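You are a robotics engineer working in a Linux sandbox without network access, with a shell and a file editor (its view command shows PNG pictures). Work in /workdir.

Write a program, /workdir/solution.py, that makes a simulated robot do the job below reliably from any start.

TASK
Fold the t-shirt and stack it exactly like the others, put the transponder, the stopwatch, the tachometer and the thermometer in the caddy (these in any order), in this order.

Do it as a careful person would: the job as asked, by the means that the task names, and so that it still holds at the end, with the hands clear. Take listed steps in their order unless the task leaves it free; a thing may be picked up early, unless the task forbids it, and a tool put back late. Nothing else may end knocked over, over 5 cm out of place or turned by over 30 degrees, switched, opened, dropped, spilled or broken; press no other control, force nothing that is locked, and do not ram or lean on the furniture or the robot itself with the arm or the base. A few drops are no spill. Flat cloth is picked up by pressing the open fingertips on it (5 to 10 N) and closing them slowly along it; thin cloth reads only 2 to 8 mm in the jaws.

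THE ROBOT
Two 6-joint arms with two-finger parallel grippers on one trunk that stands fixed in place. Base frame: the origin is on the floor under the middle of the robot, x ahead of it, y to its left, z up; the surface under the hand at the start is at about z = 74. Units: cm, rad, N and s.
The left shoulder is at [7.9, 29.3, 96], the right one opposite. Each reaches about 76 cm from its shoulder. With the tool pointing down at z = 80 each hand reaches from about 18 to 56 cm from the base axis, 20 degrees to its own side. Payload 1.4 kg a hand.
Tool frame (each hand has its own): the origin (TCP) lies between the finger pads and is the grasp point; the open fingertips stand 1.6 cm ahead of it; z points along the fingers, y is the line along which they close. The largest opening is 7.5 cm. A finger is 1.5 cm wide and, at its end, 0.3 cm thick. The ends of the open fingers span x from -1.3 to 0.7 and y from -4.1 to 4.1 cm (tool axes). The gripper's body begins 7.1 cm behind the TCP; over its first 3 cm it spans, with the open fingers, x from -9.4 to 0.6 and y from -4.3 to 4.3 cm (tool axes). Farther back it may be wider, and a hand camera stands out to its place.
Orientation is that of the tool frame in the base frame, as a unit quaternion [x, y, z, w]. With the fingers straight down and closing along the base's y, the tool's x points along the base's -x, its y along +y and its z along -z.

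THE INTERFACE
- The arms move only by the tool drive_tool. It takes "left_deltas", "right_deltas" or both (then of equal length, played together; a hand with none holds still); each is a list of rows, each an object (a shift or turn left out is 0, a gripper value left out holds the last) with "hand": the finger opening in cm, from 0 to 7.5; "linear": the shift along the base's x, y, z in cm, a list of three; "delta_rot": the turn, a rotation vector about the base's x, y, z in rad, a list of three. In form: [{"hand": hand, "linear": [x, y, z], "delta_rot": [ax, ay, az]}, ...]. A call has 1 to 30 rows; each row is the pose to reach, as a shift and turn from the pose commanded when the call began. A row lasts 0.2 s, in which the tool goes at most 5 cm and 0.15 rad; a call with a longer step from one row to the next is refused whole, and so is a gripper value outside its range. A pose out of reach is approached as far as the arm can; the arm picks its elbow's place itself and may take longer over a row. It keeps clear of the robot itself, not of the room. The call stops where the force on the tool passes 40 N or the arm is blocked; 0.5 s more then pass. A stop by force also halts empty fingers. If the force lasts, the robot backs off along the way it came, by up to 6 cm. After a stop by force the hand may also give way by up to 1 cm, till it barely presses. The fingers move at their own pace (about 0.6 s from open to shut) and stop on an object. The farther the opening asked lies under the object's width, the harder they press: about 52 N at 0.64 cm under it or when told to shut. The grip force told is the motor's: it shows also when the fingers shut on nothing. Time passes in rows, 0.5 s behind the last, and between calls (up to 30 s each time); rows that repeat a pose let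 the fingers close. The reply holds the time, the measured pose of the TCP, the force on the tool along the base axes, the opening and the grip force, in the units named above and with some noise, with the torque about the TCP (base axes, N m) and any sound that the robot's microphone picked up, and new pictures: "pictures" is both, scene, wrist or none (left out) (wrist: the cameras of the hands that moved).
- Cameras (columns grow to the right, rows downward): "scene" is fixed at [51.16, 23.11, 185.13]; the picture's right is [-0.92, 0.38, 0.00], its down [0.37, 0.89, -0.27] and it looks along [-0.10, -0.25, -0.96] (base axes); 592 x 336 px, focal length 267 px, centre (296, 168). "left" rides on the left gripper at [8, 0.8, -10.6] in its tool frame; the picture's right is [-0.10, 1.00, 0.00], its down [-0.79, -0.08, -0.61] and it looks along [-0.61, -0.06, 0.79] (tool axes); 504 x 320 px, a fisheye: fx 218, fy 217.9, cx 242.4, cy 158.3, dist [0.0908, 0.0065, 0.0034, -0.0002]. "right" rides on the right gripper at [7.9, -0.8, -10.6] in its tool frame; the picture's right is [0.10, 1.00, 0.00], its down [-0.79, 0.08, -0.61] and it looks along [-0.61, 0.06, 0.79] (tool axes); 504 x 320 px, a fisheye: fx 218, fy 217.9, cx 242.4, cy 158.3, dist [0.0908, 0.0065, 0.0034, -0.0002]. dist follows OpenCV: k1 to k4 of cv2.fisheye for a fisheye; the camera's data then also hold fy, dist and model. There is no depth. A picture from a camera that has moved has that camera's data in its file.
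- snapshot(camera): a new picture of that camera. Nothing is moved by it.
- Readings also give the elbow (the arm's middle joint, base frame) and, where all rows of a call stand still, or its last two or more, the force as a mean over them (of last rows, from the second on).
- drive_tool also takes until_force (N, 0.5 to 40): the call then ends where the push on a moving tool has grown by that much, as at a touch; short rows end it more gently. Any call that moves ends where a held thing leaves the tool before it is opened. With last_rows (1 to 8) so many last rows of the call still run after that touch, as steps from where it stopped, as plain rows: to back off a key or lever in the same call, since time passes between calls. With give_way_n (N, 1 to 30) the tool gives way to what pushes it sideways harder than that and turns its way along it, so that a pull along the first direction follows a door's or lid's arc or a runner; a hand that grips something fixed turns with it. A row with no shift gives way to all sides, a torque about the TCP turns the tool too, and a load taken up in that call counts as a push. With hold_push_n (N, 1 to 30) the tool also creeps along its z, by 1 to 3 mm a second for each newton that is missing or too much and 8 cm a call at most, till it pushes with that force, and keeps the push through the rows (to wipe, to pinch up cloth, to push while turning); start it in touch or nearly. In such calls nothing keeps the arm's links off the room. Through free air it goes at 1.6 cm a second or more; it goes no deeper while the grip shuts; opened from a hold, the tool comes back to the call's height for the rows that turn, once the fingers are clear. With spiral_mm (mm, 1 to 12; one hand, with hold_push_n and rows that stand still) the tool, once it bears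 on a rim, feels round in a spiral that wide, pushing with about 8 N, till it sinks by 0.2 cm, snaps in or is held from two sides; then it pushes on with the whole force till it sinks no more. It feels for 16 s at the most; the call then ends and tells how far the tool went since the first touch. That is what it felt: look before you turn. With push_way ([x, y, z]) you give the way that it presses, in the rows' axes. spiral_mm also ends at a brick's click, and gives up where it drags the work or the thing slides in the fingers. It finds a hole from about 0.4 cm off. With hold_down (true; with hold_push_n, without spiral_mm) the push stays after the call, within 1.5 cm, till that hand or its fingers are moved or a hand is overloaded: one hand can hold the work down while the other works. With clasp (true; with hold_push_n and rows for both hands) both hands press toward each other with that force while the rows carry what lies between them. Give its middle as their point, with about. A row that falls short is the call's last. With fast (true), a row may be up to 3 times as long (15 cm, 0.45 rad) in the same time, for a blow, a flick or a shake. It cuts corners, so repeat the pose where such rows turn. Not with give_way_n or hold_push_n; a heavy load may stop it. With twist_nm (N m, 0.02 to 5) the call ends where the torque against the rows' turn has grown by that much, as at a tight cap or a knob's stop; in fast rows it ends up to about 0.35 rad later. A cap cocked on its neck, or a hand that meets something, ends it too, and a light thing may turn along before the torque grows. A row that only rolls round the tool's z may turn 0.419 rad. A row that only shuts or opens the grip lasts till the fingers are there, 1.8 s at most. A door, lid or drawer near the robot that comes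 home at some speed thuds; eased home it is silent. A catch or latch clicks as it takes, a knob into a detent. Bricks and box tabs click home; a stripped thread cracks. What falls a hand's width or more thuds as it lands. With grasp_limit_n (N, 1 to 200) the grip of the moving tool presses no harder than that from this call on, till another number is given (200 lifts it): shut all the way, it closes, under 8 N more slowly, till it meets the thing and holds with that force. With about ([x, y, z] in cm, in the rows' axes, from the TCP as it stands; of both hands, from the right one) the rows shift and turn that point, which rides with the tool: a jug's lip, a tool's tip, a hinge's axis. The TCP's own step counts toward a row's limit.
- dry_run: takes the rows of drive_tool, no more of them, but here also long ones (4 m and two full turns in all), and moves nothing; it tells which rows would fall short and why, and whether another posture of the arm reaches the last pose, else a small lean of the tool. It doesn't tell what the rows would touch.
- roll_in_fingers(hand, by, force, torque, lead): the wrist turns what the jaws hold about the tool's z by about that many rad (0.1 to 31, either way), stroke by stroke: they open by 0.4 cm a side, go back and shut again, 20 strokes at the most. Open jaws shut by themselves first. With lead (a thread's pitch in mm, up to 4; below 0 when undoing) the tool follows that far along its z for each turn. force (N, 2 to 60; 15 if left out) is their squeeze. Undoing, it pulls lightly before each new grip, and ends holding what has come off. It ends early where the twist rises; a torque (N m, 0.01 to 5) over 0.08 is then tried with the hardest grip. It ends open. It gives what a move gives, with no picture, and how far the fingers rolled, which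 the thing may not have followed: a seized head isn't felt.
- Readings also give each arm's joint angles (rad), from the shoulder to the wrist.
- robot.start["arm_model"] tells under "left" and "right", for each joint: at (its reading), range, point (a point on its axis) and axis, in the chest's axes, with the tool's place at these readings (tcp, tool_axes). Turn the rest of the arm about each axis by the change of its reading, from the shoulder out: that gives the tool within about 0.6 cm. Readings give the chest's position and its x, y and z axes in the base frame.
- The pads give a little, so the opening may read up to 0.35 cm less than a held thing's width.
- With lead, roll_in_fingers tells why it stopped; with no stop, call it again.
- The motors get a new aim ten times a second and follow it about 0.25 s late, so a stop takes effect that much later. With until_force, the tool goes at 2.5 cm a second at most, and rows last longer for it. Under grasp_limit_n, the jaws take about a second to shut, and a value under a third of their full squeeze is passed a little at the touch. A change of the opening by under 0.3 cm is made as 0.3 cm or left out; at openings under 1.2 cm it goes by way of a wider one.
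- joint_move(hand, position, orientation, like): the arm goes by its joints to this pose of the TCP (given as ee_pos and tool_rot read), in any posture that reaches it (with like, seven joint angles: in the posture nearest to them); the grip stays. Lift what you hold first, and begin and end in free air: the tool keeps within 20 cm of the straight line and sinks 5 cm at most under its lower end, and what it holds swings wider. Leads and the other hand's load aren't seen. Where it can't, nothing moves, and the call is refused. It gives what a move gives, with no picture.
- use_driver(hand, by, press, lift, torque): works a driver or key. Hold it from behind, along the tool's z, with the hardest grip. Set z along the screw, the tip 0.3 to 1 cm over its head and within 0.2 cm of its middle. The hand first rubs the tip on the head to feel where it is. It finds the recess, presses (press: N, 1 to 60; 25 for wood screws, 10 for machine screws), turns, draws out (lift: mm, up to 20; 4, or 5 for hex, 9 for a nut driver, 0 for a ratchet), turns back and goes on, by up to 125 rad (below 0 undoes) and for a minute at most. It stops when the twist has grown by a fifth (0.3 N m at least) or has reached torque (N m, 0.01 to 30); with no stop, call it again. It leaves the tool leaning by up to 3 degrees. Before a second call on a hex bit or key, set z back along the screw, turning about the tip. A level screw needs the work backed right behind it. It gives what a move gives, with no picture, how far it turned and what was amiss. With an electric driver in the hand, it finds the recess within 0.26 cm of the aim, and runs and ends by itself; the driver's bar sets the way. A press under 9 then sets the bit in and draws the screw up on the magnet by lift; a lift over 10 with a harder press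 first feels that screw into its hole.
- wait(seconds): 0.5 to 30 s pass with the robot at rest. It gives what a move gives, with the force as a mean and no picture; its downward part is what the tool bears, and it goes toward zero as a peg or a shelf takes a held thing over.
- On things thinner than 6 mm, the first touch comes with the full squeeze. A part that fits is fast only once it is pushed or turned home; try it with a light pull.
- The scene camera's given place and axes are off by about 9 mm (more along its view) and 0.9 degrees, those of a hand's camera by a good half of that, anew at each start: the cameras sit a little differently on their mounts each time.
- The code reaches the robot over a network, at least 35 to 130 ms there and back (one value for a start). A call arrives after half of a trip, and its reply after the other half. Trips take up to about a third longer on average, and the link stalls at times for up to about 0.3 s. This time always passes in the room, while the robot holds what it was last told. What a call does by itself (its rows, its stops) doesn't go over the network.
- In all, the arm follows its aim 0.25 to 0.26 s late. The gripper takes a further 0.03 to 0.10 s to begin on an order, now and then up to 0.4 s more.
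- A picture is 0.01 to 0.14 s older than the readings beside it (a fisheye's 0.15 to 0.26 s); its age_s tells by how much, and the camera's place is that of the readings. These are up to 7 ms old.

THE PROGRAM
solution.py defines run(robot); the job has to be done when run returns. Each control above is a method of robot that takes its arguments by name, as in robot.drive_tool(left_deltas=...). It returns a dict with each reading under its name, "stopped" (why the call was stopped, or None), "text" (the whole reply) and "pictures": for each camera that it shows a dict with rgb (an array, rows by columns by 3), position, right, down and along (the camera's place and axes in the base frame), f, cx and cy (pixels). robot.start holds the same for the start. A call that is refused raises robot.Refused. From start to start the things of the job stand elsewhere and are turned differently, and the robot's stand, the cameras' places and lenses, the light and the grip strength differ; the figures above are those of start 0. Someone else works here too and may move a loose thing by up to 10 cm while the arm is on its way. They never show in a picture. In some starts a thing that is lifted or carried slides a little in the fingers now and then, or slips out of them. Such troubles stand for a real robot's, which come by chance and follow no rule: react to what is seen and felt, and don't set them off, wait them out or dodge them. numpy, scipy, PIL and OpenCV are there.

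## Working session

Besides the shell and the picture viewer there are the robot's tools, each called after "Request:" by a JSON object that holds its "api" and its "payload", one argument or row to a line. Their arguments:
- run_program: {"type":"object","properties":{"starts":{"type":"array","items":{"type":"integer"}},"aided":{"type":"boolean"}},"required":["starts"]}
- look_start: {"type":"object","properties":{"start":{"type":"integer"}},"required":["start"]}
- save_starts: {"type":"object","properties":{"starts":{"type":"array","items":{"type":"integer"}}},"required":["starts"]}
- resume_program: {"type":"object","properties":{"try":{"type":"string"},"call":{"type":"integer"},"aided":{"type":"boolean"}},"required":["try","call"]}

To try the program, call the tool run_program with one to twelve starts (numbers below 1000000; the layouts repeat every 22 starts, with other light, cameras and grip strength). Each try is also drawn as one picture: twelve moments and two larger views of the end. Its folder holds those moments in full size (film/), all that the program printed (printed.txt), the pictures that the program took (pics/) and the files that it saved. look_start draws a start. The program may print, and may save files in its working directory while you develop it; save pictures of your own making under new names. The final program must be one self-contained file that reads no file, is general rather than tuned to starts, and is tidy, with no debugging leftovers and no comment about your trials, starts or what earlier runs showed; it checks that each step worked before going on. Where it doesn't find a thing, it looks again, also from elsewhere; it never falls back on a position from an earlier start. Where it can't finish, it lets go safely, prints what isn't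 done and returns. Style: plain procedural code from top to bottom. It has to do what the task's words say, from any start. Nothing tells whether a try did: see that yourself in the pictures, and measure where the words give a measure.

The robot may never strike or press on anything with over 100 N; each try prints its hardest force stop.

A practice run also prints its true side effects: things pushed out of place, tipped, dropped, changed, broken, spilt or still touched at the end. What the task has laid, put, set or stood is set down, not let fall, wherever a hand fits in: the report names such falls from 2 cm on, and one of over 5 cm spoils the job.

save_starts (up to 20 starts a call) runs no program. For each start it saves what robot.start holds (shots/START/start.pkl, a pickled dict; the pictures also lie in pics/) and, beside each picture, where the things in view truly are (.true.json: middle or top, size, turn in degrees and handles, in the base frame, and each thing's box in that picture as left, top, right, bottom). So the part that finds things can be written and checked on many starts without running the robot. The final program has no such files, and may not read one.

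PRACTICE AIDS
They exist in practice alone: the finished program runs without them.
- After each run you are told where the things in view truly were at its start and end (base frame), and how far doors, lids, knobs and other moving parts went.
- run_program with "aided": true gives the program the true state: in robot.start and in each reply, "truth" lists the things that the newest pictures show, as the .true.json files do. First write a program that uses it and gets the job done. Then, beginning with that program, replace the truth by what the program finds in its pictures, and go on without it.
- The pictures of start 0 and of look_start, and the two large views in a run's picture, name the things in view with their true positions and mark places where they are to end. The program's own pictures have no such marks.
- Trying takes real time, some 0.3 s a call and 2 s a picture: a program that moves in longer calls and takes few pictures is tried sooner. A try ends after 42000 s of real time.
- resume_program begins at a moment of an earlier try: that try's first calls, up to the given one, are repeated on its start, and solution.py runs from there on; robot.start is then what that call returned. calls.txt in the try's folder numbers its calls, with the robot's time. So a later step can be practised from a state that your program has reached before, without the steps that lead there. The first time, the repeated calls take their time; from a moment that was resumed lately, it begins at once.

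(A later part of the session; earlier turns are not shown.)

```bash
cd /workdir; cat src/a_arm.py src/b_move.py
```

```text
"""Folds the t-shirt, stacks it on the pile, and puts the four instruments in the caddy.

The cameras are first calibrated against each other on the things in view. The shirt is then hung up and laid down anew
until it lies flat and face up, its sides are folded under, and the strip is laid on the pile in two halves. Last, the
left hand carries the instruments into the caddy. The dict rig holds all that is known about the robot and the table.
A frame is (x, y, angle) on the table; a pose is the TCP's position and the tool's axes. Lengths are in cm.
"""
import itertools
import re

import numpy as np
import cv2
from scipy import ndimage, optimize, spatial
from scipy.spatial.transform import Rotation

TABLE = 74.0
SIDES = ("left", "right")
SIGN = {"left": 1.0, "right": -1.0}
OTHER = {"left": "right", "right": "left"}
UP = np.array([0.0, 0.0, 1.0])

# ---------------------------------------------------------------- arm geometry

ARM_BASE = {"left": np.array([6.0, 30.0, 96.0]), "right": np.array([6.0, -30.0, 96.0])}
UPPER_ARM, FOREARM, FOREARM_BEND, WRIST_LINK = 26.4, 25.23, 0.2402, 7.4
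TOOL_OFFSET = np.array([4.39, 0.0, 16.64])
JOINT_LOW = np.array([-2.5, -1.53, 0.42, -1.535, -1.53, -2.059])
JOINT_HIGH = np.array([2.5, 2.05, 3.05, 1.535, 1.53, 2.059])
ROLL_LIMIT = 1.96


def unit(v):
    v = np.asarray(v, float)
    return v / max(np.linalg.norm(v), 1e-9)


def turn(vector):
    return cv2.Rodrigues(np.asarray(vector, float))[0]


def arm_chain(side, q):
    """Shoulder, elbow, wrist, wrist centre and TCP, and the tool's axes, for six joint angles."""
    out = np.array([np.cos(q[0]), np.sin(q[0]), 0.0])
    across = np.array([-out[1], out[0], 0.0])
    shoulder = ARM_BASE[side] + 2.0 * out
    elbow = shoulder + UPPER_ARM * (np.sin(q[1]) * out + np.cos(q[1]) * UP)
    bend = q[1] + q[2] - FOREARM_BEND
    wrist = elbow + FOREARM * (np.sin(bend) * out + np.cos(bend) * UP)
    pitch = q[1] + q[2] + q[3]
    link = np.sin(pitch) * out + np.cos(pitch) * UP
    centre = wrist + WRIST_LINK * link
    z = np.cos(q[4]) * link + np.sin(q[4]) * across
    x, y = np.cos(pitch) * out - np.sin(pitch) * UP, np.cos(q[4]) * across - np.sin(q[4]) * link
    axes = np.array([x, y, z]).T @ turn(q[5] * UP)
    return np.array([shoulder, elbow, wrist, centre, centre + axes @ TOOL_OFFSET]), axes


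def joints_for(side, position, axes):
    """Joint angles for a tool pose and their margin to the limits (below 0: out of reach)."""
    centre = position - axes @ TOOL_OFFSET - ARM_BASE[side]
    yaw = np.arctan2(centre[1], centre[0])
    out = np.array([np.cos(yaw), np.sin(yaw), 0.0])
    across = np.array([-out[1], out[0], 0.0])
    z = axes[:, 2]
    pitch = np.arctan2(z @ out, z[2]) % (2 * np.pi)
    r = centre @ out - 2.0 - WRIST_LINK * np.sin(pitch)
    h = centre[2] - WRIST_LINK * np.cos(pitch)
    cosine = (r * r + h * h - UPPER_ARM ** 2 - FOREARM ** 2) / (2 * UPPER_ARM * FOREARM)
    bend = np.arccos(np.clip(cosine, -1, 0.99))
    lean = np.arctan2(r, h) - np.arctan2(FOREARM * np.sin(bend), UPPER_ARM + FOREARM * np.cos(bend))
    x = np.cos(pitch) * out - np.sin(pitch) * UP
    roll = np.arctan2(-axes[:, 1] @ x, axes[:, 0] @ x)
    q = np.array([yaw, lean, bend + FOREARM_BEND - 7 * max(cosine - 0.99, 0), pitch - lean - bend - FOREARM_BEND,
                  np.arcsin(np.clip(z @ across, -1, 1)), roll])
    return q, min((q - JOINT_LOW).min(), (JOINT_HIGH - q).min())


def tool_axes(yaw=0.0, tilt=0.0, heading=None):
    """Fingers down, turned by yaw about the vertical, then leaned by tilt toward heading."""
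    heading = yaw if heading is None else heading
    lean = turn(tilt * np.array([np.sin(heading), -np.cos(heading), 0.0]))
    return lean @ turn(yaw * UP) @ np.diag([-1.0, 1.0, -1.0])


def bearing(side, point):
    return np.arctan2(point[1] - ARM_BASE[side][1], point[0] - ARM_BASE[side][0])


def wrapped(angle):
    return (angle + np.pi) % (2 * np.pi) - np.pi


def level(angle):
    return np.array([np.cos(angle), np.sin(angle), 0.0])


def angle_of(vector):
    return np.arctan2(vector[1], vector[0])


def leaned(side, position, axes, lean):
    """The tool's axes leaned away from the shoulder and rolled into the wrist's range, and their margin."""
    axes = turn(lean * level(bearing(side, position) - np.pi / 2)) @ axes
    q, margin = joints_for(side, position, axes)
    for _ in range(3):
        if abs(q[5]) > ROLL_LIMIT + 0.02:
            axes = axes @ turn((np.sign(q[5]) * ROLL_LIMIT - q[5]) * UP)
            q, margin = joints_for(side, position, axes)
    return axes, margin


def within_reach(side, position, axes, margin=0.04, most=2.2):
    """The pose, with the fingers leaned only as far as the arm's reach demands."""
    position = np.asarray(position, float)
    for lean in sorted(0.12 * np.arange(-6, most / 0.12), key=abs):
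        if leaned(side, position, axes, lean)[1] >= margin:
            for step in np.sign(lean) * np.array([0.06, 0.03, 0.015]) if lean else ():
                if leaned(side, position, axes, lean - step)[1] >= margin:
                    lean -= step
            return position, leaned(side, position, axes, lean)[0]
    return position, axes


def pose_at(side, position, yaw=None, tilt=0.0):
    heading = bearing(side, position)
    return within_reach(side, position, tool_axes(heading if yaw is None else yaw, tilt, heading))


# Balls that cover an arm: link (upper arm, forearm, wrist, hand), place across and along the link, and radius.
BALLS = np.array([(0, 0, 26.6 * t, 5.5) for t in np.linspace(0, 1, 7)]
                 + [(1, 3.3 - 2 * t, 6.8 + 18.6 * t, 4.2) for t in np.linspace(0, 1, 5)]
                 + [(2, 0, 6.3, 4.2), (2, 6.3, 6.6, 3.5), (3, -0.6, -0.2, 1.6), (3, -2, -5.5, 3.9), (3, -5, -8, 4.6),
                    (3, -4, -13, 3.2), (3, 2.7, -12.9, 1.1), (3, 7.9, -12, 1.9)])
LINKS, RADII = BALLS[:, 0].astype(int), BALLS[:, 3]


def arm_balls(side, pose):
    """Centres of the balls that cover the arm and its hand in this pose."""
    q = joints_for(side, *pose)[0]
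    chain = arm_chain(side, q)[0]
    along = np.diff(chain[:4], axis=0) / [[UPPER_ARM], [FOREARM], [WRIST_LINK]]
    across = along @ turn(np.pi / 2 * level(q[0] + np.pi / 2))
    return (np.vstack([chain[:3], pose[0]])[LINKS] + BALLS[:, 1:2] * np.vstack([across, pose[1][:, 0]])[LINKS]
            + BALLS[:, 2:3] * np.vstack([along, pose[1][:, 2]])[LINKS])


def arm_gaps(balls):
    """The distances between the balls of one arm and those of the other, less the doubt about forearms and wrists."""
    radii = RADII + np.array([0, 0.9, 0.4, 0])[LINKS]
    return (spatial.distance.cdist(balls["left"], balls["right"]) - radii[:, None] - radii).ravel()


def box_gaps(boxes, points):
    """Distances of points from upright boxes (x, y, angle, half length, half width, top); below 0 inside."""
    boxes, points = np.array(list(boxes)), np.asarray(points)[:, :, None]
    local = (points[:, 0] - boxes[:, 0] + 1j * (points[:, 1] - boxes[:, 1])) * np.exp(-1j * boxes[:, 2])
    beyond = np.array([np.abs(local.real) - boxes[:, 3], np.abs(local.imag) - boxes[:, 4], points[:, 2] - boxes[:, 5]])
    return (np.linalg.norm(np.maximum(beyond, 0), axis=0) + np.minimum(beyond.max(0), 0)).min(1)


def room_gaps(boxes, balls):
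    """The gaps between an arm's balls and the boxes, its hand and the table, and its camera and its shoulder."""
    return np.hstack([(box_gaps(boxes, balls) - RADII)[6:], (balls[:, 2] - RADII - TABLE)[-4:],
                      np.linalg.norm(balls[-1] - balls[0]) - 7.5])



# ---------------------------------------------------------------- moving

FINGERTIP = np.array([0.2, 0.0, 1.6])
FULL_REACH, ARM_CLEARANCE, ROOM_CLEARANCE = 77.0, 3.6, 1.5
JOINT_STIFFNESS = np.repeat([8000.0, 1000.0], 3)
EASY_ELBOW = 0.85
TOUCH_LEVEL = TABLE + 0.3


def measured(rig, side):
    reply = rig["reply"]
    return np.array(reply[side + "_ee_pos"], float), Rotation.from_quat(reply[side + "_tool_rot"]).as_matrix()


def tool_at(side, q):
    chain, axes = arm_chain(side, q)
    return chain[-1], axes


def true_tool(side, q, fix):
    """The tool's pose at these readings, with the calibrated errors of the joints and the arm's place allowed for."""
    position, axes = tool_at(side, q + fix[:6])
    return position + fix[12:], axes


def true_tip(rig, side):
    return fingertip(true_tool(side, joints_for(side, *measured(rig, side))[0], rig["fixes"][side]))


def aimed(rig, side, pose, force=0.0):
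    """What to command so that the soft arm truly takes this pose and bears down there with that force."""
    tip = fingertip(pose) - rig["fixes"][side][12:]
    q = joints_for(side, *tip_pose(tip, within_reach(side, *tip_pose(tip, pose[1]))[1]))[0]
    heights = np.array([fingertip(tool_at(side, q + step))[2] for step in 0.01 * np.eye(7, 6)])
    give = force * (heights[:6] - heights[6]) / 0.01 / JOINT_STIFFNESS
    return tool_at(side, np.clip(q - rig["fixes"][side][:6] - give, JOINT_LOW + 0.02, JOINT_HIGH - 0.02))


def opening(rig, side):
    return rig["reply"][side + "_finger_gap"]


def turn_between(a, b):
    return Rotation.from_matrix(b @ a.T).as_rotvec()


def angle_between(a, b):
    return np.linalg.norm(turn_between(a, b))


def leg(start, goals, step):
    """Poses that take the hands together along straight lines, at most step cm at a time."""
    ends = {s: (joints_for(s, *start[s])[0], joints_for(s, *goals[s])[0]) for s in goals}
    track = [goals]
    for _ in range(4):
        worst = max(max(np.linalg.norm(b[s][0] - a[s][0]) / step, angle_between(a[s][1], b[s][1]) / 0.145)
                    for a, b in zip([start] + track, track) for s in goals)
        if worst <= 1 or len(track) > 40:
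            break
        count = min(int(np.ceil(len(track) * worst)), 2 * len(track) + 30)
        track = [{s: within_reach(s, (1 - t) * start[s][0] + t * goals[s][0], tool_at(s, a + t * (b - a))[1], 0.02, 0.7)
                  for s, (a, b) in ends.items()} for t in np.arange(1, count) / count] + [goals]
    return track


def rows_to(rig, start, poses, caution, split=True):
    """The rows of one short step, with the hands leaned aside where they would meet the robot or a joint would end."""
    balls = {s: arm_balls(s, pose) for s, pose in {**rig["aim"], **poses}.items()}
    if arm_gaps(balls).min() < ARM_CLEARANCE + caution - 1 or any(
            joints_for(s, *poses[s])[1] < 0.01 + 0.03 * caution
            or angle_between(start[s][1], poses[s][1]) > 0.5
            or room_gaps([rig["boxes"]["plate"]], balls[s]).min() < 0.5 + caution
            or room_gaps([rig["boxes"]["bound"]], balls[s]).min() < -0.5 for s in poses):
        wishes = {s: (fingertip(poses[s]), poses[s][1]) for s in poses}
        poses = arranged(rig, wishes, start, even=3, caution=caution, leeway=0.3)[0]
    moves = {s: (poses[s][0] - start[s][0], turn_between(start[s][1], poses[s][1])) for s in poses}
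    pace = np.clip(min((box_gaps([rig["boxes"]["bound"]], balls[s]) - RADII).min() for s in poses) / 5, 0.3, 1)
    count = int(max(max(np.linalg.norm(shift) / 4.95, np.linalg.norm(spin) / 0.148)
                    for shift, spin in moves.values()) / pace) + 1
    rows = [start]
    for t in np.arange(1, count + 1) / count:
        row = {s: (start[s][0] + t * shift, turn(t * spin) @ start[s][1]) for s, (shift, spin) in moves.items()}
        rows += rows_to(rig, rows[-1], row, caution, False) if split and count > 1 else [row]
    return rows[1:]


def safe_rows(rig, steps, caution):
    """The rows, as poses and finger openings, that lead from the commanded poses through these steps."""
    rows, last = [(rig["aim"], {})], None
    for poses, hands in steps:
        start = rows[-1][0]
        rows += [(row, hands) for row in ([start] if poses is last else rows_to(rig, start, poses, caution))]
        last = poses
    return rows[1:]


def as_deltas(rig, rows):
    return {s + "_deltas": [dict({"hand": float(hands[s])} if s in hands else {},
                                 linear=(poses[s][0] - rig["aim"][s][0]).tolist(),
                                 delta_rot=turn_between(rig["aim"][s][1], poses[s][1]).tolist())
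                            for poses, hands in rows] for s in rows[0][0]}


def stage(poses=None, hands=None, step=4.8, hold=0):
    """One part of a motion: poses to go to, finger openings, cm a row, and rows of rest behind it."""
    return poses or {}, hands or {}, step, hold


def drive(rig, *stages, **options):
    """Plays the stages one after the other, going on where the arm merely lags. False if it met or lost something."""
    now = {s: rig["aim"][s] for s in SIDES if any(s in part[0] or s in part[1] for part in stages)}
    steps, caution = [], 0
    for poses, hands, step, hold in stages:
        for goals in leg(now, poses, step) if poses else []:
            now = {**now, **goals}
            steps.append((now, hands))
        steps += [(now, hands)] * (hold + (not poses))
    rows, hitches = safe_rows(rig, steps, caution), 0
    while rows:
        deltas = as_deltas(rig, rows[:30])
        try:
            if caution < 3 and "fall short" in rig["robot"].dry_run(**deltas)["text"]:
                caution += 1.5
                rows = safe_rows(rig, rows, caution)
                continue
            rig["reply"] = reply = rig["robot"].drive_tool(**deltas, **options)
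        except rig["robot"].Refused:
            return False
        if not reply["stopped"] and "out of reach" not in reply["text"]:
            rig["aim"].update(rows[:30][-1][0])
            rows = rows[30:]
            continue
        rig["aim"].update({s: measured(rig, s) for s in now})
        rig["aim unsure"], hitches = True, hitches + 1
        last = re.search(r"row (\d+)", reply["text"])
        if not last or hitches > 3 or re.search("on something|force on the tool|left the tool", reply["text"]):
            return False
        rows = safe_rows(rig, rows[int(last[1]) - bool(reply["stopped"]):], caution + 0.7 * hitches)
    return True


def shifted(rig, sides, shift):
    """The commanded poses of these hands, shifted."""
    return {s: within_reach(s, rig["aim"][s][0] + shift, rig["aim"][s][1]) for s in sides}



def tip_pose(point, axes):
    """The pose that puts the fingertips on this point."""
    return np.asarray(point, float) - axes @ FINGERTIP, axes


def fingertip(pose):
    return pose[0] + pose[1] @ FINGERTIP


def failed_before(rig, pose):
    """How much the grips that have failed at this place count against it, and twice as much against this very pose."""
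    return sum(0.7 + 0.7 * (angle_between(axes, pose[1]) < 0.3)
               for position, axes in rig["failed grips"] if np.linalg.norm(position - pose[0]) < 2.5)


def yaw_of(axes):
    return angle_of(axes[:, 1]) - np.pi / 2


def arranged(rig, wishes, seeds=None, even=0.0, square=1.0, caution=0.0, leeway=np.inf):
    """Poses with the fingertips on the wished points, turned as near to the wished axes as reach and room allow.

    even keeps both fingertips at one height, square keeps the way they close, and leeway limits the turn away from the
    seeds. Also gives what the compromise costs."""
    planning = leeway > 1
    if planning:
        seeds = {s: within_reach(s, *tip_pose(wishes[s][0], (seeds or wishes)[s][1])) for s in wishes}
    balls, margin = {s: arm_balls(s, rig["aim"][s]) for s in SIDES}, 0.12 + 0.02 * caution

    def poses_at(x):
        return {s: tip_pose(wishes[s][0], turn(spin) @ seeds[s][1]) for s, spin in zip(wishes, x.reshape(-1, 3))}

    def strain(x):
        parts = [0.15 * x]
        for s, pose in poses_at(x).items():
            balls[s], off = arm_balls(s, pose), pose[1] - wishes[s][1]
            q = joints_for(s, pose[0] - planning * rig["fixes"][s][12:], pose[1])[0]
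            parts += [square * off[:, 1], off[:, 2], 15 * (q - np.clip(q, JOINT_LOW + margin, JOINT_HIGH - margin)),
                      [even * off[2, 1], 2 * planning * max(EASY_ELBOW - q[2], 0)],
                      1.5 * np.maximum(ROOM_CLEARANCE + caution - room_gaps(rig["boxes"].values(), balls[s]), 0)]
        return np.concatenate(parts + [1.5 * np.maximum(ARM_CLEARANCE + caution - arm_gaps(balls), 0)])

    best = optimize.least_squares(strain, np.full(3 * len(wishes), 0.05), bounds=(-leeway, leeway), ftol=0.003,
                                  max_nfev=25)
    return poses_at(best.x), best.cost


def way_through(rig, path, steps):
    """Stages that take the fingertips through wished points and axes, at so many cm a row."""
    poses, stages = rig["aim"], []
    for wishes, step in zip(path, np.broadcast_to(steps, len(path))):
        beyond = {s: max(np.linalg.norm(wishes[s][0] - ARM_BASE[s]) - FULL_REACH, 0) for s in wishes}
        poses = arranged(rig, {s: (point - beyond[s] * unit(point - ARM_BASE[s]), axes)
                               for s, (point, axes) in wishes.items()}, poses)[0]
        stages.append(stage({s: aimed(rig, s, pose) for s, pose in poses.items()}, step=step))
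    return stages


def glide(rig, path, steps=4.0):
    return drive(rig, *way_through(rig, path, steps))


def free_way(rig, goals, hands=None, hold=0):
    """Stages that take empty hands to these poses: together if they keep clear so, else one after the other."""
    def clearance(order):
        now, gaps = dict(rig["aim"]), [ARM_CLEARANCE - 0.7]
        for part in order:
            for row in leg(now, part, 4.8):
                now = {**now, **row}
                gaps.append(arm_gaps({s: arm_balls(s, now[s]) for s in SIDES}).min())
        return min(gaps)

    order = [goals]
    if len(goals) > 1 and clearance(order) < ARM_CLEARANCE - 0.7:
        order = max([order] + [[{s: goals[s]}, {OTHER[s]: goals[OTHER[s]]}] for s in SIDES], key=clearance)
    return [stage(part, hands) for part in order[:-1]] + [stage(order[-1], hands, hold=hold)]



def part_hands(rig):
    """Moves the hands straight up and apart, one after the other."""
    balls = {s: arm_balls(s, measured(rig, s)) for s in SIDES}
    left, right = divmod(arm_gaps(balls).argmin(), len(BALLS))
    for s in SIDES:
        way = SIGN[s] * unit(balls["left"][left] - balls["right"][right]) + UP
        rows = [{"linear": (k * way).tolist()} for k in (1, 2, 3, 4)]
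        rig["reply"] = rig["robot"].drive_tool(**{s + "_deltas": rows})
        rig["aim"][s], rig["aim unsure"] = measured(rig, s), True


def withdraw(rig, goals, hands=None):
    """Takes the empty hands up and to poses in free air; after a stop, their readings there tell what is commanded."""
    for _ in range(3):
        low = [s for s in goals if measured(rig, s)[0][2] < TABLE + 9]
        if low:
            drive(rig, stage(shifted(rig, low, 9 * UP), step=2.5))
        if drive(rig, *free_way(rig, goals, hands)):
            if rig.pop("aim unsure", False):
                rig["aim"] = {s: measured(rig, s) for s in SIDES}
            return
        part_hands(rig)
```

```bash
cd /workdir; cat src/k_items.py src/z_run.py src/dbg.py src/var.py
```

```text
# ---------------------------------------------------------------- the instruments

HALF_SIZE = {"tachometer": (3.2, 1.7), "transponder": (1.7, 1.3), "thermometer": (3.3, 1.4), "stopwatch": (2.6, 2.4)}
SLOTS = {"transponder": (3.6, -4.1), "thermometer": (3.2, 2.0), "stopwatch": (-2.6, -3.9), "tachometer": (-3.2, 3.2)}
CARRY_HEIGHT = 4.6


def locate_instruments(rig, picture):
    """Updates the boxes of the instruments that the picture shows whole, and gives their names."""
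    outlines = {name: find_mark(picture, name) for name in SLOTS}
    outlines = {name: outline for name, outline in outlines.items() if outline is not None}
    for name, outline in outlines.items():
        _, _, angle, length, width, top = box_round(outline, TABLE + 2)
        if name == "stopwatch":
            display = morph(covered(outline), cv2.MORPH_ERODE, 3) & ~colour_mask(plan_view(picture, TABLE + 1), name)
            for patch in patches(display, 20)[:1]:
                angle, width, length = box_round(PLAN[patch], top)[2:5]
        rig["boxes"][name] = (*hull_centre(outline), angle + np.pi / 2 * (width > length), *HALF_SIZE[name], top)
    return set(outlines)


def look_at_instruments(rig):
    """Finds the instruments and the caddy from above, or else with the left hand's camera. Gives the names seen."""
    overview(rig)
    picture = take_picture(rig, "scene")
    rig["boxes"]["caddy"] = caddy = find_caddy(picture) or rig["boxes"]["caddy"]
    seen = locate_instruments(rig, picture)
    for x, y, z in ((caddy[0] - 4, -3, 22), (38, -6, 24), (50, -9, 20), (46, 3, 18), (40, -30, 26)):
        if len(seen) < len(SLOTS):
            drive(rig, *free_way(rig, {"left": pose_at("left", [x, caddy[1] + y, TABLE + z])}, {"left": 7.5}, 2))
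            seen |= locate_instruments(rig, take_picture(rig, "left"))
    return seen


def boxes_beside(rig, name):
    """All that an instrument and the fingers on it have to keep clear of, with the caddy as its four walls."""
    caddy = np.array(rig["boxes"]["caddy"])
    walls = [(*placed(caddy, 7.8 * level(angle)[:2]), caddy[2] + angle, 0.2, 8, CADDY_TOP)
             for angle in np.pi / 2 * np.arange(4)]
    return [box for other, box in rig["boxes"].items() if other not in (name, "caddy")] + walls


def hand_corners(pose, gap):
    """The two fingertips and the corners of the gripper's body at this opening."""
    half = [(-0.3, gap / 2 + 0.35, 1.6), (0, gap / 2 + 2.7, -6.4), (-8, gap / 2 + 2.7, -6.4), (-9.4, 4.3, -7.1),
            (-9.4, 4.3, -10.1)]
    return pose[0] + np.array([(x, sign * y, z) for x, y, z in half for sign in (1, -1)]) @ pose[1].T


def plan_grip(rig, name):
    """How to grip an instrument: the fingertips' point, the tool's axes, their tilt aside, and the opening; or None."""
    box, others, best = rig["boxes"][name], boxes_beside(rig, name), (np.inf, None)
    near_end = 0.55 * box[3] * level(box[2]) * np.sign(level(box[2]) @ (ARM_BASE["left"] - at_height(box, TABLE)))
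    for tilt, spare, quarter, skew, lean in itertools.product((0, 0.17, -0.17, 0.3, -0.3), (2.6, 1.5), range(4),
                                                              0.18 * np.arange(-4, 5), 0.12 * np.arange(-2, 8)):
        width = 2 * box[4 - quarter % 2]
        gap = min(width / np.cos(skew) + abs(skew) + spare, 7.5)
        cost = ((1 if name == "stopwatch" else 4) * skew ** 2 + 2 * (lean - 0.05) ** 2 - 2 * min(lean, 0)
                + 18 * tilt ** 2 + 0.1 * width + 2 * max(width - 4.8, 0) + 0.6 * (2.6 - spare) + 0.5 * (lean > 0.4))
        axes = tool_axes(box[2] + quarter * np.pi / 2 + skew, lean) @ turn([tilt, 0, 0])
        point = (at_height(box, TOUCH_LEVEL + abs(tilt) * width / 2) + 1.5 * axes[2, 1] * axes[:, 1] * [1, 1, 0]
                 + near_end * (lean > 0.4 and box[3] > 3 and quarter % 2 == 0))
        pose = tip_pose(point, axes)
        q, margin = joints_for("left", pose[0] - rig["fixes"]["left"][12:], axes)
        if margin > 0.03 and cost < best[0]:
            corners = np.vstack([hand_corners(pose, gap), hand_corners(pose, (gap + width) / 2)[:2],
                                 hand_corners(pose, width)[:2]])
            cost += (0.03 * q[5] ** 2 + 3 * max(EASY_ELBOW - q[2], 0) + 20 * max(0.12 - margin, 0)
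                     + failed_before(rig, pose) + 3 * (np.maximum(1.2 - box_gaps(others, corners), 0) ** 2).sum()
                     + 9 * max(0.6 - box_gaps([rig["boxes"]["bound"]], corners).min(), 0)
                     + 2 * (np.maximum(0.8 - room_gaps(others, arm_balls("left", pose)), 0) ** 2).sum())
            best = min(best, (cost, (point, axes, tilt, gap)), key=lambda option: option[0])
    return best[1]


def left_at(rig, point, axes, height=0.0, force=0.0):
    return {"left": aimed(rig, "left", tip_pose(point + height * UP, axes), force)}


def touch_down(rig, point, axes, firmly=False):
    """Lowers the left fingertips onto the point from just above it. False if they meet something else."""
    point = point + np.clip(point - true_tip(rig, "left"), -1, 1) * [0.6, 0.6, 0]
    return (drive(rig, stage(left_at(rig, point, axes, 0.2), step=0.9),
                  stage(left_at(rig, point, axes, 0, 3.5 if firmly else 2), hold=1))
            and true_tip(rig, "left")[2] < point[2] + (1.5 if firmly else 1))


def open_and_rise(rig, gap):
    point, axes = true_tip(rig, "left"), rig["aim"]["left"][1]
    drive(rig, stage(hands={"left": min(gap, 7.5)}, hold=1), stage(shifted(rig, ["left"], 4.5 * UP), step=1.5),
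          stage(left_at(rig, point + max(30 - point[0], 0) * level(0), axes, 14)), grasp_limit_n=200)


def look_closely(rig, name):
    """Finds an instrument with the left hand's camera, else gives None.

    Where a flat view puts it farther than the one before, the hand is lower than reckoned: gives by how much."""
    before, picture = np.array(rig["boxes"][name][:2]), take_picture(rig, "left")
    if name not in locate_instruments(rig, picture):
        return None
    box, eye = rig["boxes"][name], picture["position"]
    slope, off = (box[:2] - eye[:2]) / (eye[2] - TABLE - MARK_HEIGHT[name]), box[:2] - before
    sag = slope @ off * (slope @ slope) / ((slope @ slope) ** 2 + 1) if np.linalg.norm(off) < 3.5 else 0.0
    rig["boxes"][name] = (*(box[:2] - sag * slope), *box[2:])
    return sag


def take_instrument(rig, name):
    """The left hand looks closely at an instrument, grips it and lifts it. Gives axes that hold it level, or None."""
    for distance in (9, 13, 9):
        plan = plan_grip(rig, name)
        if plan is None:
            return None
        point, axes, _, gap = plan
        above = point - distance * axes[:, 2]
        above[1] -= max(2.5 - box_gaps([rig["boxes"]["bound"]], hand_corners(tip_pose(above, axes), 7.5)).min(), 0)
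        drive(rig, *free_way(rig, left_at(rig, above, axes), {"left": 7.5}))
        sag = look_closely(rig, name)
        if sag is not None and np.linalg.norm(point[:2] - rig["boxes"][name][:2]) < 2.5:
            break
    point, axes, tilt, gap = plan_grip(rig, name) or plan
    if sag is None and not failed_before(rig, tip_pose(point, axes)):
        rig["failed grips"].append(tip_pose(point, axes))
        return None
    point, retry = point + (sag or 0) * UP, any(np.linalg.norm(place - point) < 4 for place, _ in rig["failed grips"])
    if (drive(rig, stage(hands={"left": gap}), stage(left_at(rig, point, axes, 4), step=2, hold=1))
            and touch_down(rig, point, axes, retry) and drive(rig, stage(hands={"left": 0}, hold=1), grasp_limit_n=30)
            and 1.2 < opening(rig, "left") < gap - 0.7
            and drive(rig, stage(left_at(rig, at_height(point, TOUCH_LEVEL), axes, CARRY_HEIGHT), step=1.7))):
        rig["failed grips"] = [grip for grip in rig["failed grips"] if np.linalg.norm(grip[0] - point) > 7]
        return axes @ turn([-tilt, 0, 0])
    rig["failed grips"].append(tip_pose(point, axes))
    open_and_rise(rig, gap)
    return None


def set_down(rig, axes, point, yaw):
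    """Carries the instrument low to this point and lowers it there, or just beside it. False if there is no room."""
    start, caddy = at_height(true_tip(rig, "left"), TOUCH_LEVEL), rig["boxes"]["caddy"]
    aside = np.minimum(start, [np.inf, start[1] + box_gaps([rig["boxes"]["bound"]], [start])[0] - 11, np.inf])
    inward = unit(at_height(caddy, point[2]) - point)
    height = CARRY_HEIGHT + 0.7 * (box_gaps([caddy], [start, point]).min() < 0)
    stages = [stage(left_at(rig, place, axes, height), step=2) for place in (start, aside)]
    axes = turn((yaw - yaw_of(axes)) * UP) @ axes
    if box_gaps([caddy], [point])[0] < 0 < box_gaps([caddy], [start])[0]:
        gate = at_height(placed(np.array(caddy), [CADDY_HALF[0] + 4, 0]), CADDY_TOP + 3.3)
        stages.append(stage(left_at(rig, gate, axes), step=2.5))
    for place in point + np.outer([0, 1, -0.8], inward):
        if (drive(rig, *stages, stage(left_at(rig, place, axes, height), step=2.5, hold=1))
                and touch_down(rig, place, axes) or opening(rig, "left") < 1.2):
            return True
        stages = []
    return False


def set_aside(rig, name, axes):
    """Sets the held instrument down on a free spot, or else where it was."""
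    for spot in (free_spot(rig, name)[0], (*rig["boxes"][name][:2], yaw_of(axes))):
        if set_down(rig, axes, at_height(spot, TOUCH_LEVEL), spot[2]):
            break
    open_and_rise(rig, opening(rig, "left") + 2)


def room_round(rig, name, frames):
    """The gaps that an instrument in each of these frames, with the fingers beside it, leaves to all else."""
    (length, width), others = HALF_SIZE[name], boxes_beside(rig, name)
    points = np.vstack([rim(CORNERS * [length + 0.5, width])[0], CORNERS * [0.8, width + 1.2]])
    return np.array([box_gaps(others, np.insert(placed(frame, points), 2, TABLE - 9, axis=1)).min()
                     for frame in frames])


def free_spot(rig, name):
    """The roomiest place for an instrument within easy reach and out of the shirt's way, and the room round it."""
    frames = np.array([[x, y, bearing("left", (x, y)) / 2] for x in np.arange(rig["boxes"]["caddy"][0] + 12, 63)
                       for y in rig["middle"] + np.arange(31, 56)])
    gaps = np.minimum(room_round(rig, name, frames) - 0.5, box_gaps([rig["boxes"]["bound"]], frames) - 8.5)
    best = np.argmax(np.minimum(gaps, 2.5) - 0.02 * np.linalg.norm(frames[:, :2] - rig["boxes"][name][:2], axis=1)
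                     - 0.15 * np.maximum(np.linalg.norm(frames[:, :2] - ARM_BASE["left"][:2], axis=1) - 50, 0))
    return frames[best], gaps[best]


def free_slot(rig, name):
    """The place in the caddy, near the instrument's own, where it lies clear of the walls and the others."""
    caddy, places = np.array(rig["boxes"]["caddy"]), np.mgrid[-4.8:5:0.4, -4.8:3.7:0.4].reshape(2, -1).T
    gaps = room_round(rig, name, np.insert(placed(caddy, places), 2, caddy[2] + np.pi / 2, axis=1))
    return placed(caddy, places[np.argmax(np.minimum(gaps, 0.9) - 0.15 * np.linalg.norm(places - SLOTS[name], axis=1))])


def make_room(rig):
    """Moves aside the instruments that lie where the shirt will be spread."""
    for _ in range(5):
        seen = look_at_instruments(rig)
        edges = {name: placed(np.array(rig["boxes"][name]), CORNERS * HALF_SIZE[name])[:, 1].min() for name in seen}
        names = [name for name in seen if edges[name] < rig["middle"] + 28 and free_spot(rig, name)[1] > 0.5]
        if not names:
            return
        name = min(names, key=edges.get)
        axes = take_instrument(rig, name)
        if axes is not None:
            set_aside(rig, name, axes)


def overhang(rig, name):
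    """How far an instrument reaches out over the caddy's floor; below 0 it lies inside."""
    ends = placed(np.array(rig["boxes"][name]), CORNERS * [HALF_SIZE[name][0] + 0.7 * (name == "thermometer"), 0.5])
    return np.abs(seen_from(np.array(rig["boxes"]["caddy"]), ends)).max() - CADDY_HALF[0]


def fill_caddy(rig):
    """Puts the instruments in the caddy; one that is gripped at a slant is first set down nearer and gripped anew."""
    tries, drifts, last = dict.fromkeys(SLOTS, 0), [np.zeros(2)], {}
    while True:
        seen = look_at_instruments(rig)
        drifts += [rig["boxes"][name][:2] - place[:2] for name, place in last.items()
                   if name in seen and np.linalg.norm(rig["boxes"][name][:2] - place[:2]) < 2.5] * 2
        outside = [name for name in SLOTS if name not in seen or overhang(rig, name) > 0.15 * tries[name] - 0.15]
        names, last = [name for name in outside if name in seen and tries[name] < 10], {}
        if not names:
            break
        name = min(names, key=lambda name: tries[name] - 0.5 * (overhang(rig, name) < 6))
        tries[name] += 1
        axes, caddy = take_instrument(rig, name), np.array(rig["boxes"]["caddy"])
        if axes is None:
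            continue
        slot = at_height(free_slot(rig, name) - np.mean(drifts, 0), TOUCH_LEVEL + 0.4)
        if -0.38 < axes[2, 0] < 0.05 and set_down(rig, axes, slot, caddy[2] + np.pi / 2):
            last = {name: true_tip(rig, "left")}
            open_and_rise(rig, opening(rig, "left") + 1.4)
        else:
            set_aside(rig, name, axes)
    if outside:
        raise GivenUp("not in the caddy: " + ", ".join(outside))


# ---------------------------------------------------------------- the job


def run(robot):
    rig = {"robot": robot, "reply": robot.start, "boxes": {"plate": ROBOT_PLATE, "bound": (0, 300, 0, 1, 1, 0)},
           "shut on cloth": set(), "failed grips": [], "lays left": LAYS,
           "fixes": {"scene": np.zeros(6), "left": np.zeros(15), "right": np.zeros(15)}}
    rig["aim"] = {s: measured(rig, s) for s in SIDES}
    try:
        survey(rig)
    except GivenUp as reason:
        print("Nothing is done:", reason)
        return
    for step in (make_room, fold_shirt, fill_caddy):
        try:
            step(rig)
        except GivenUp as reason:
            print("Not done:", reason)
    overview(rig)

import builtins, pickle, time, types, traceback
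np.set_printoptions(precision=1, suppress=True, linewidth=170, legacy='1.25')
DBG = dict(t0=time.time(), n=0, truth=None)
def note(*a):
    with open('log.txt', 'a') as f: builtins.print(*a, file=f)
def spy(robot):
    DBG['start'] = robot.start; DBG['t0'] = time.time()
    def wrap(name):
        def call(**k):
            try: r = getattr(robot, name)(**k)
            except robot.Refused: note('REFUSED !!', traceback.format_exc()[-300:]); raise
            DBG['calls'] = DBG.get('calls', 0) + 1
            if name == 'dry_run':
                if 'every row' not in r['text']: note('DRY', r['text'][:150])
                return r
            DBG['n'] += 1
            who = '/'.join(f.name for f in traceback.extract_stack()[:-1] if f.filename == spy.__code__.co_filename and f.name not in ('run', 'traced', 'drive', 'main', 'fold_shirt', 'raw_picture', 'take_picture', '<dictcomp>', '<listcomp>'))
            extra = [l[:170] for l in r['text'].split('\n') if not l.startswith(('left_', 'right_', 'chest', 't:', 'stops so')) and 'joints allow' not in l]
            line = f"#{DBG['n']} t={r.get('t')} real={time.time()-DBG['t0']:.0f} {who}"
            for s in SIDES:
                if s + '_deltas' in k:
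                    line += f" {s[0].upper()}{np.array(r[s+'_ee_pos'])} F{np.array(r[s+'_ft_force']).round().astype(int)} g{r[s+'_finger_gap']}/{r[s+'_finger_force']:.0f}"
            note(line, ' !! ' + str(extra) if extra and name != 'snapshot' else '')
            for x in r.get('truth') or []:
                if 'own_corners' in x and x['name'].startswith('orange') and r['pictures']: DBG['truth'] = x
            save(dict(r, who=who, n=DBG['n'], args=k, call=DBG['calls'], **({'rig': {a: b for a, b in DBG['rig'].items() if a not in ('robot', 'reply')}} if name == 'snapshot' and 'middle' in DBG.get('rig', {}) else {}))); DBG['last'] = r
            if name == 'snapshot' and k['camera'] == 'scene' and time.time() - DBG['t0'] > REAL_LIMIT and not DBG.get('folded') and 'fold_sides/look_at_shirt' in who: raise GivenUp('time')
            return r
        return call
    def save(r):
        r = dict(r, pictures={c: dict(p, rgb=cv2.imencode('.png', p['rgb'], [cv2.IMWRITE_PNG_COMPRESSION, 1])[1]) for c, p in r['pictures'].items()})
        with open('log.pkl', 'ab') as f: pickle.dump(r, f)
    save(dict(robot.start, who='start', n=0, args={}))
    return types.SimpleNamespace(start=robot.start, Refused=robot.Refused, **{n: wrap(n) for n in ('drive_tool', 'snapshot', 'wait', 'dry_run', 'joint_move')})
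def brief():
    t = DBG['truth']
    return t and ' '.join(f"{n}{np.array(p)}" for n, p in zip('ABCDN', t['own_corners'] + [t['neck']])) + f" top {t['top_z']} open {t['lies_open']}"
def trace(name, after=None, before=None):
    plain = globals()[name]
    def traced(*a, **k):
        if before: before(*a, **k)
        r = plain(*a, **k)
        if after:
            try: after(r, *a, **k)
            except Exception: note('TRACE !!', traceback.format_exc()[-200:])
        return r
    globals()[name] = traced
def strip_note(r, rig, mask, white):
    frame = r[0]; local, misfit = fit_stretch(mask, NECK, 8, rig['place']); u, v = seen_from(frame, outline_of(mask)).T; h = np.abs(edges_of(mask, frame))
    note('STRIP', r[1], h[0], h[1], 'neck', round(misfit, 2), seen_from(frame, placed(local, NECK)) - NECK, 'v', np.percentile(v, [0, 8, 100]), 'umax', round(np.abs(u).max(), 1), 'white', area_of(white))
def lay_note(lay, *a):
    DBG['folded'] = bool(lay) and lay['name'] == 'fold'
    if lay: note('RELAY', lay['name'], lay['ends'], round(lay['travel'], 1), lay['over'], 'cost', round(lay['cost'], 2))
def boxes(rig, names): return [f"{n[:3]}{np.array(rig['boxes'][n][:3])}" for n in names]
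def install():
    trace('survey', lambda r, rig: note('BOX', *boxes(rig, rig['boxes']), 'middle', round(rig['middle'], 1)), lambda rig: DBG.update(rig=rig))
    trace('look_at_shirt', lambda r, *a: note('LOOK', 'area', area_of(r[0]), 'white', area_of(r[1]), brief()))
    trace('match_shirt', lambda r, *a: note('MATCH', r[0].round(2).tolist(), 'agree', round(float(r[1]), 2)))
    trace('read_strip', strip_note); trace('next_lay', lay_note)
    trace('pinch', lambda r, *a: r or note('NO PINCH'), lambda rig, spots, plan, kind: note('PINCH', {s: (spots[s][0][:2], round(spots[s][1], 2), plan[s][:, 2].round(2).tolist(), round(yaw_of(plan[s]), 2)) for s in spots}))
    trace('lay_anew', lambda r, *a: r or note('NO LAY !!')); trace('stack_strip', lambda r, *a: note('STACKED', r))
    trace('take_far_end', lambda r, *a: note('LENGTH', r))
    trace('bulge', lambda r, rig, p, way: note('BULGE', way, np.array(r))); trace('square_up', lambda r, *a: note('JUTS', np.array(r)))
    trace('crease_depth', lambda r, *a: note('CREASE', round(float(r), 2))); trace('print_offset', lambda r, *a: note('PRINT', r))
    trace('lies_neatly', lambda r, *a: note('END', r, brief()))
    trace('look_at_instruments', lambda r, rig: note('ITEMS', *boxes(rig, sorted(r) + ['caddy'])))
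    trace('look_closely', lambda r, rig, n: note('CLOSE', r, *boxes(rig, [n])))
    trace('plan_grip', lambda r, rig, n: note('GRIP', n, r and (r[0], r[1][:, 2].round(2).tolist(), round(wrapped(yaw_of(r[1]) - rig['boxes'][n][2]), 2), r[2], round(r[3], 1))))
    trace('take_instrument', lambda r, rig, n: note('TAKEN', n, r is not None))
    trace('set_down', lambda r, rig, axes, point, yaw: note('SET', r, point, true_tip(rig, 'left')))
plain_run = run
def run(robot):
    install(); robot = spy(robot)
    return plain_run(robot) if MODE == 'full' else experiment(robot)
MODE='full'; REAL_LIMIT=10500
def variant(i): pass
def experiment(robot):
    import base64
    rig=pickle.loads(base64.b64decode(RIG)); rig.update(robot=robot); rig['lays left']=80; DBG['rig']=rig; rig['reply']=robot.wait(seconds=0.5)
    if MODE=='nudge': return lies_neatly(rig,0.3)
    if MODE=='items': return fill_caddy(rig)
    if MODE=='stack':
        mask,white=look_at_shirt(rig,1.2); strip=mask,read_strip(rig,mask,white)[0]
    else: strip=fold_sides(rig)
    if MODE!='fold' and stack_strip(rig,*strip): lies_neatly(rig,0.3)
```

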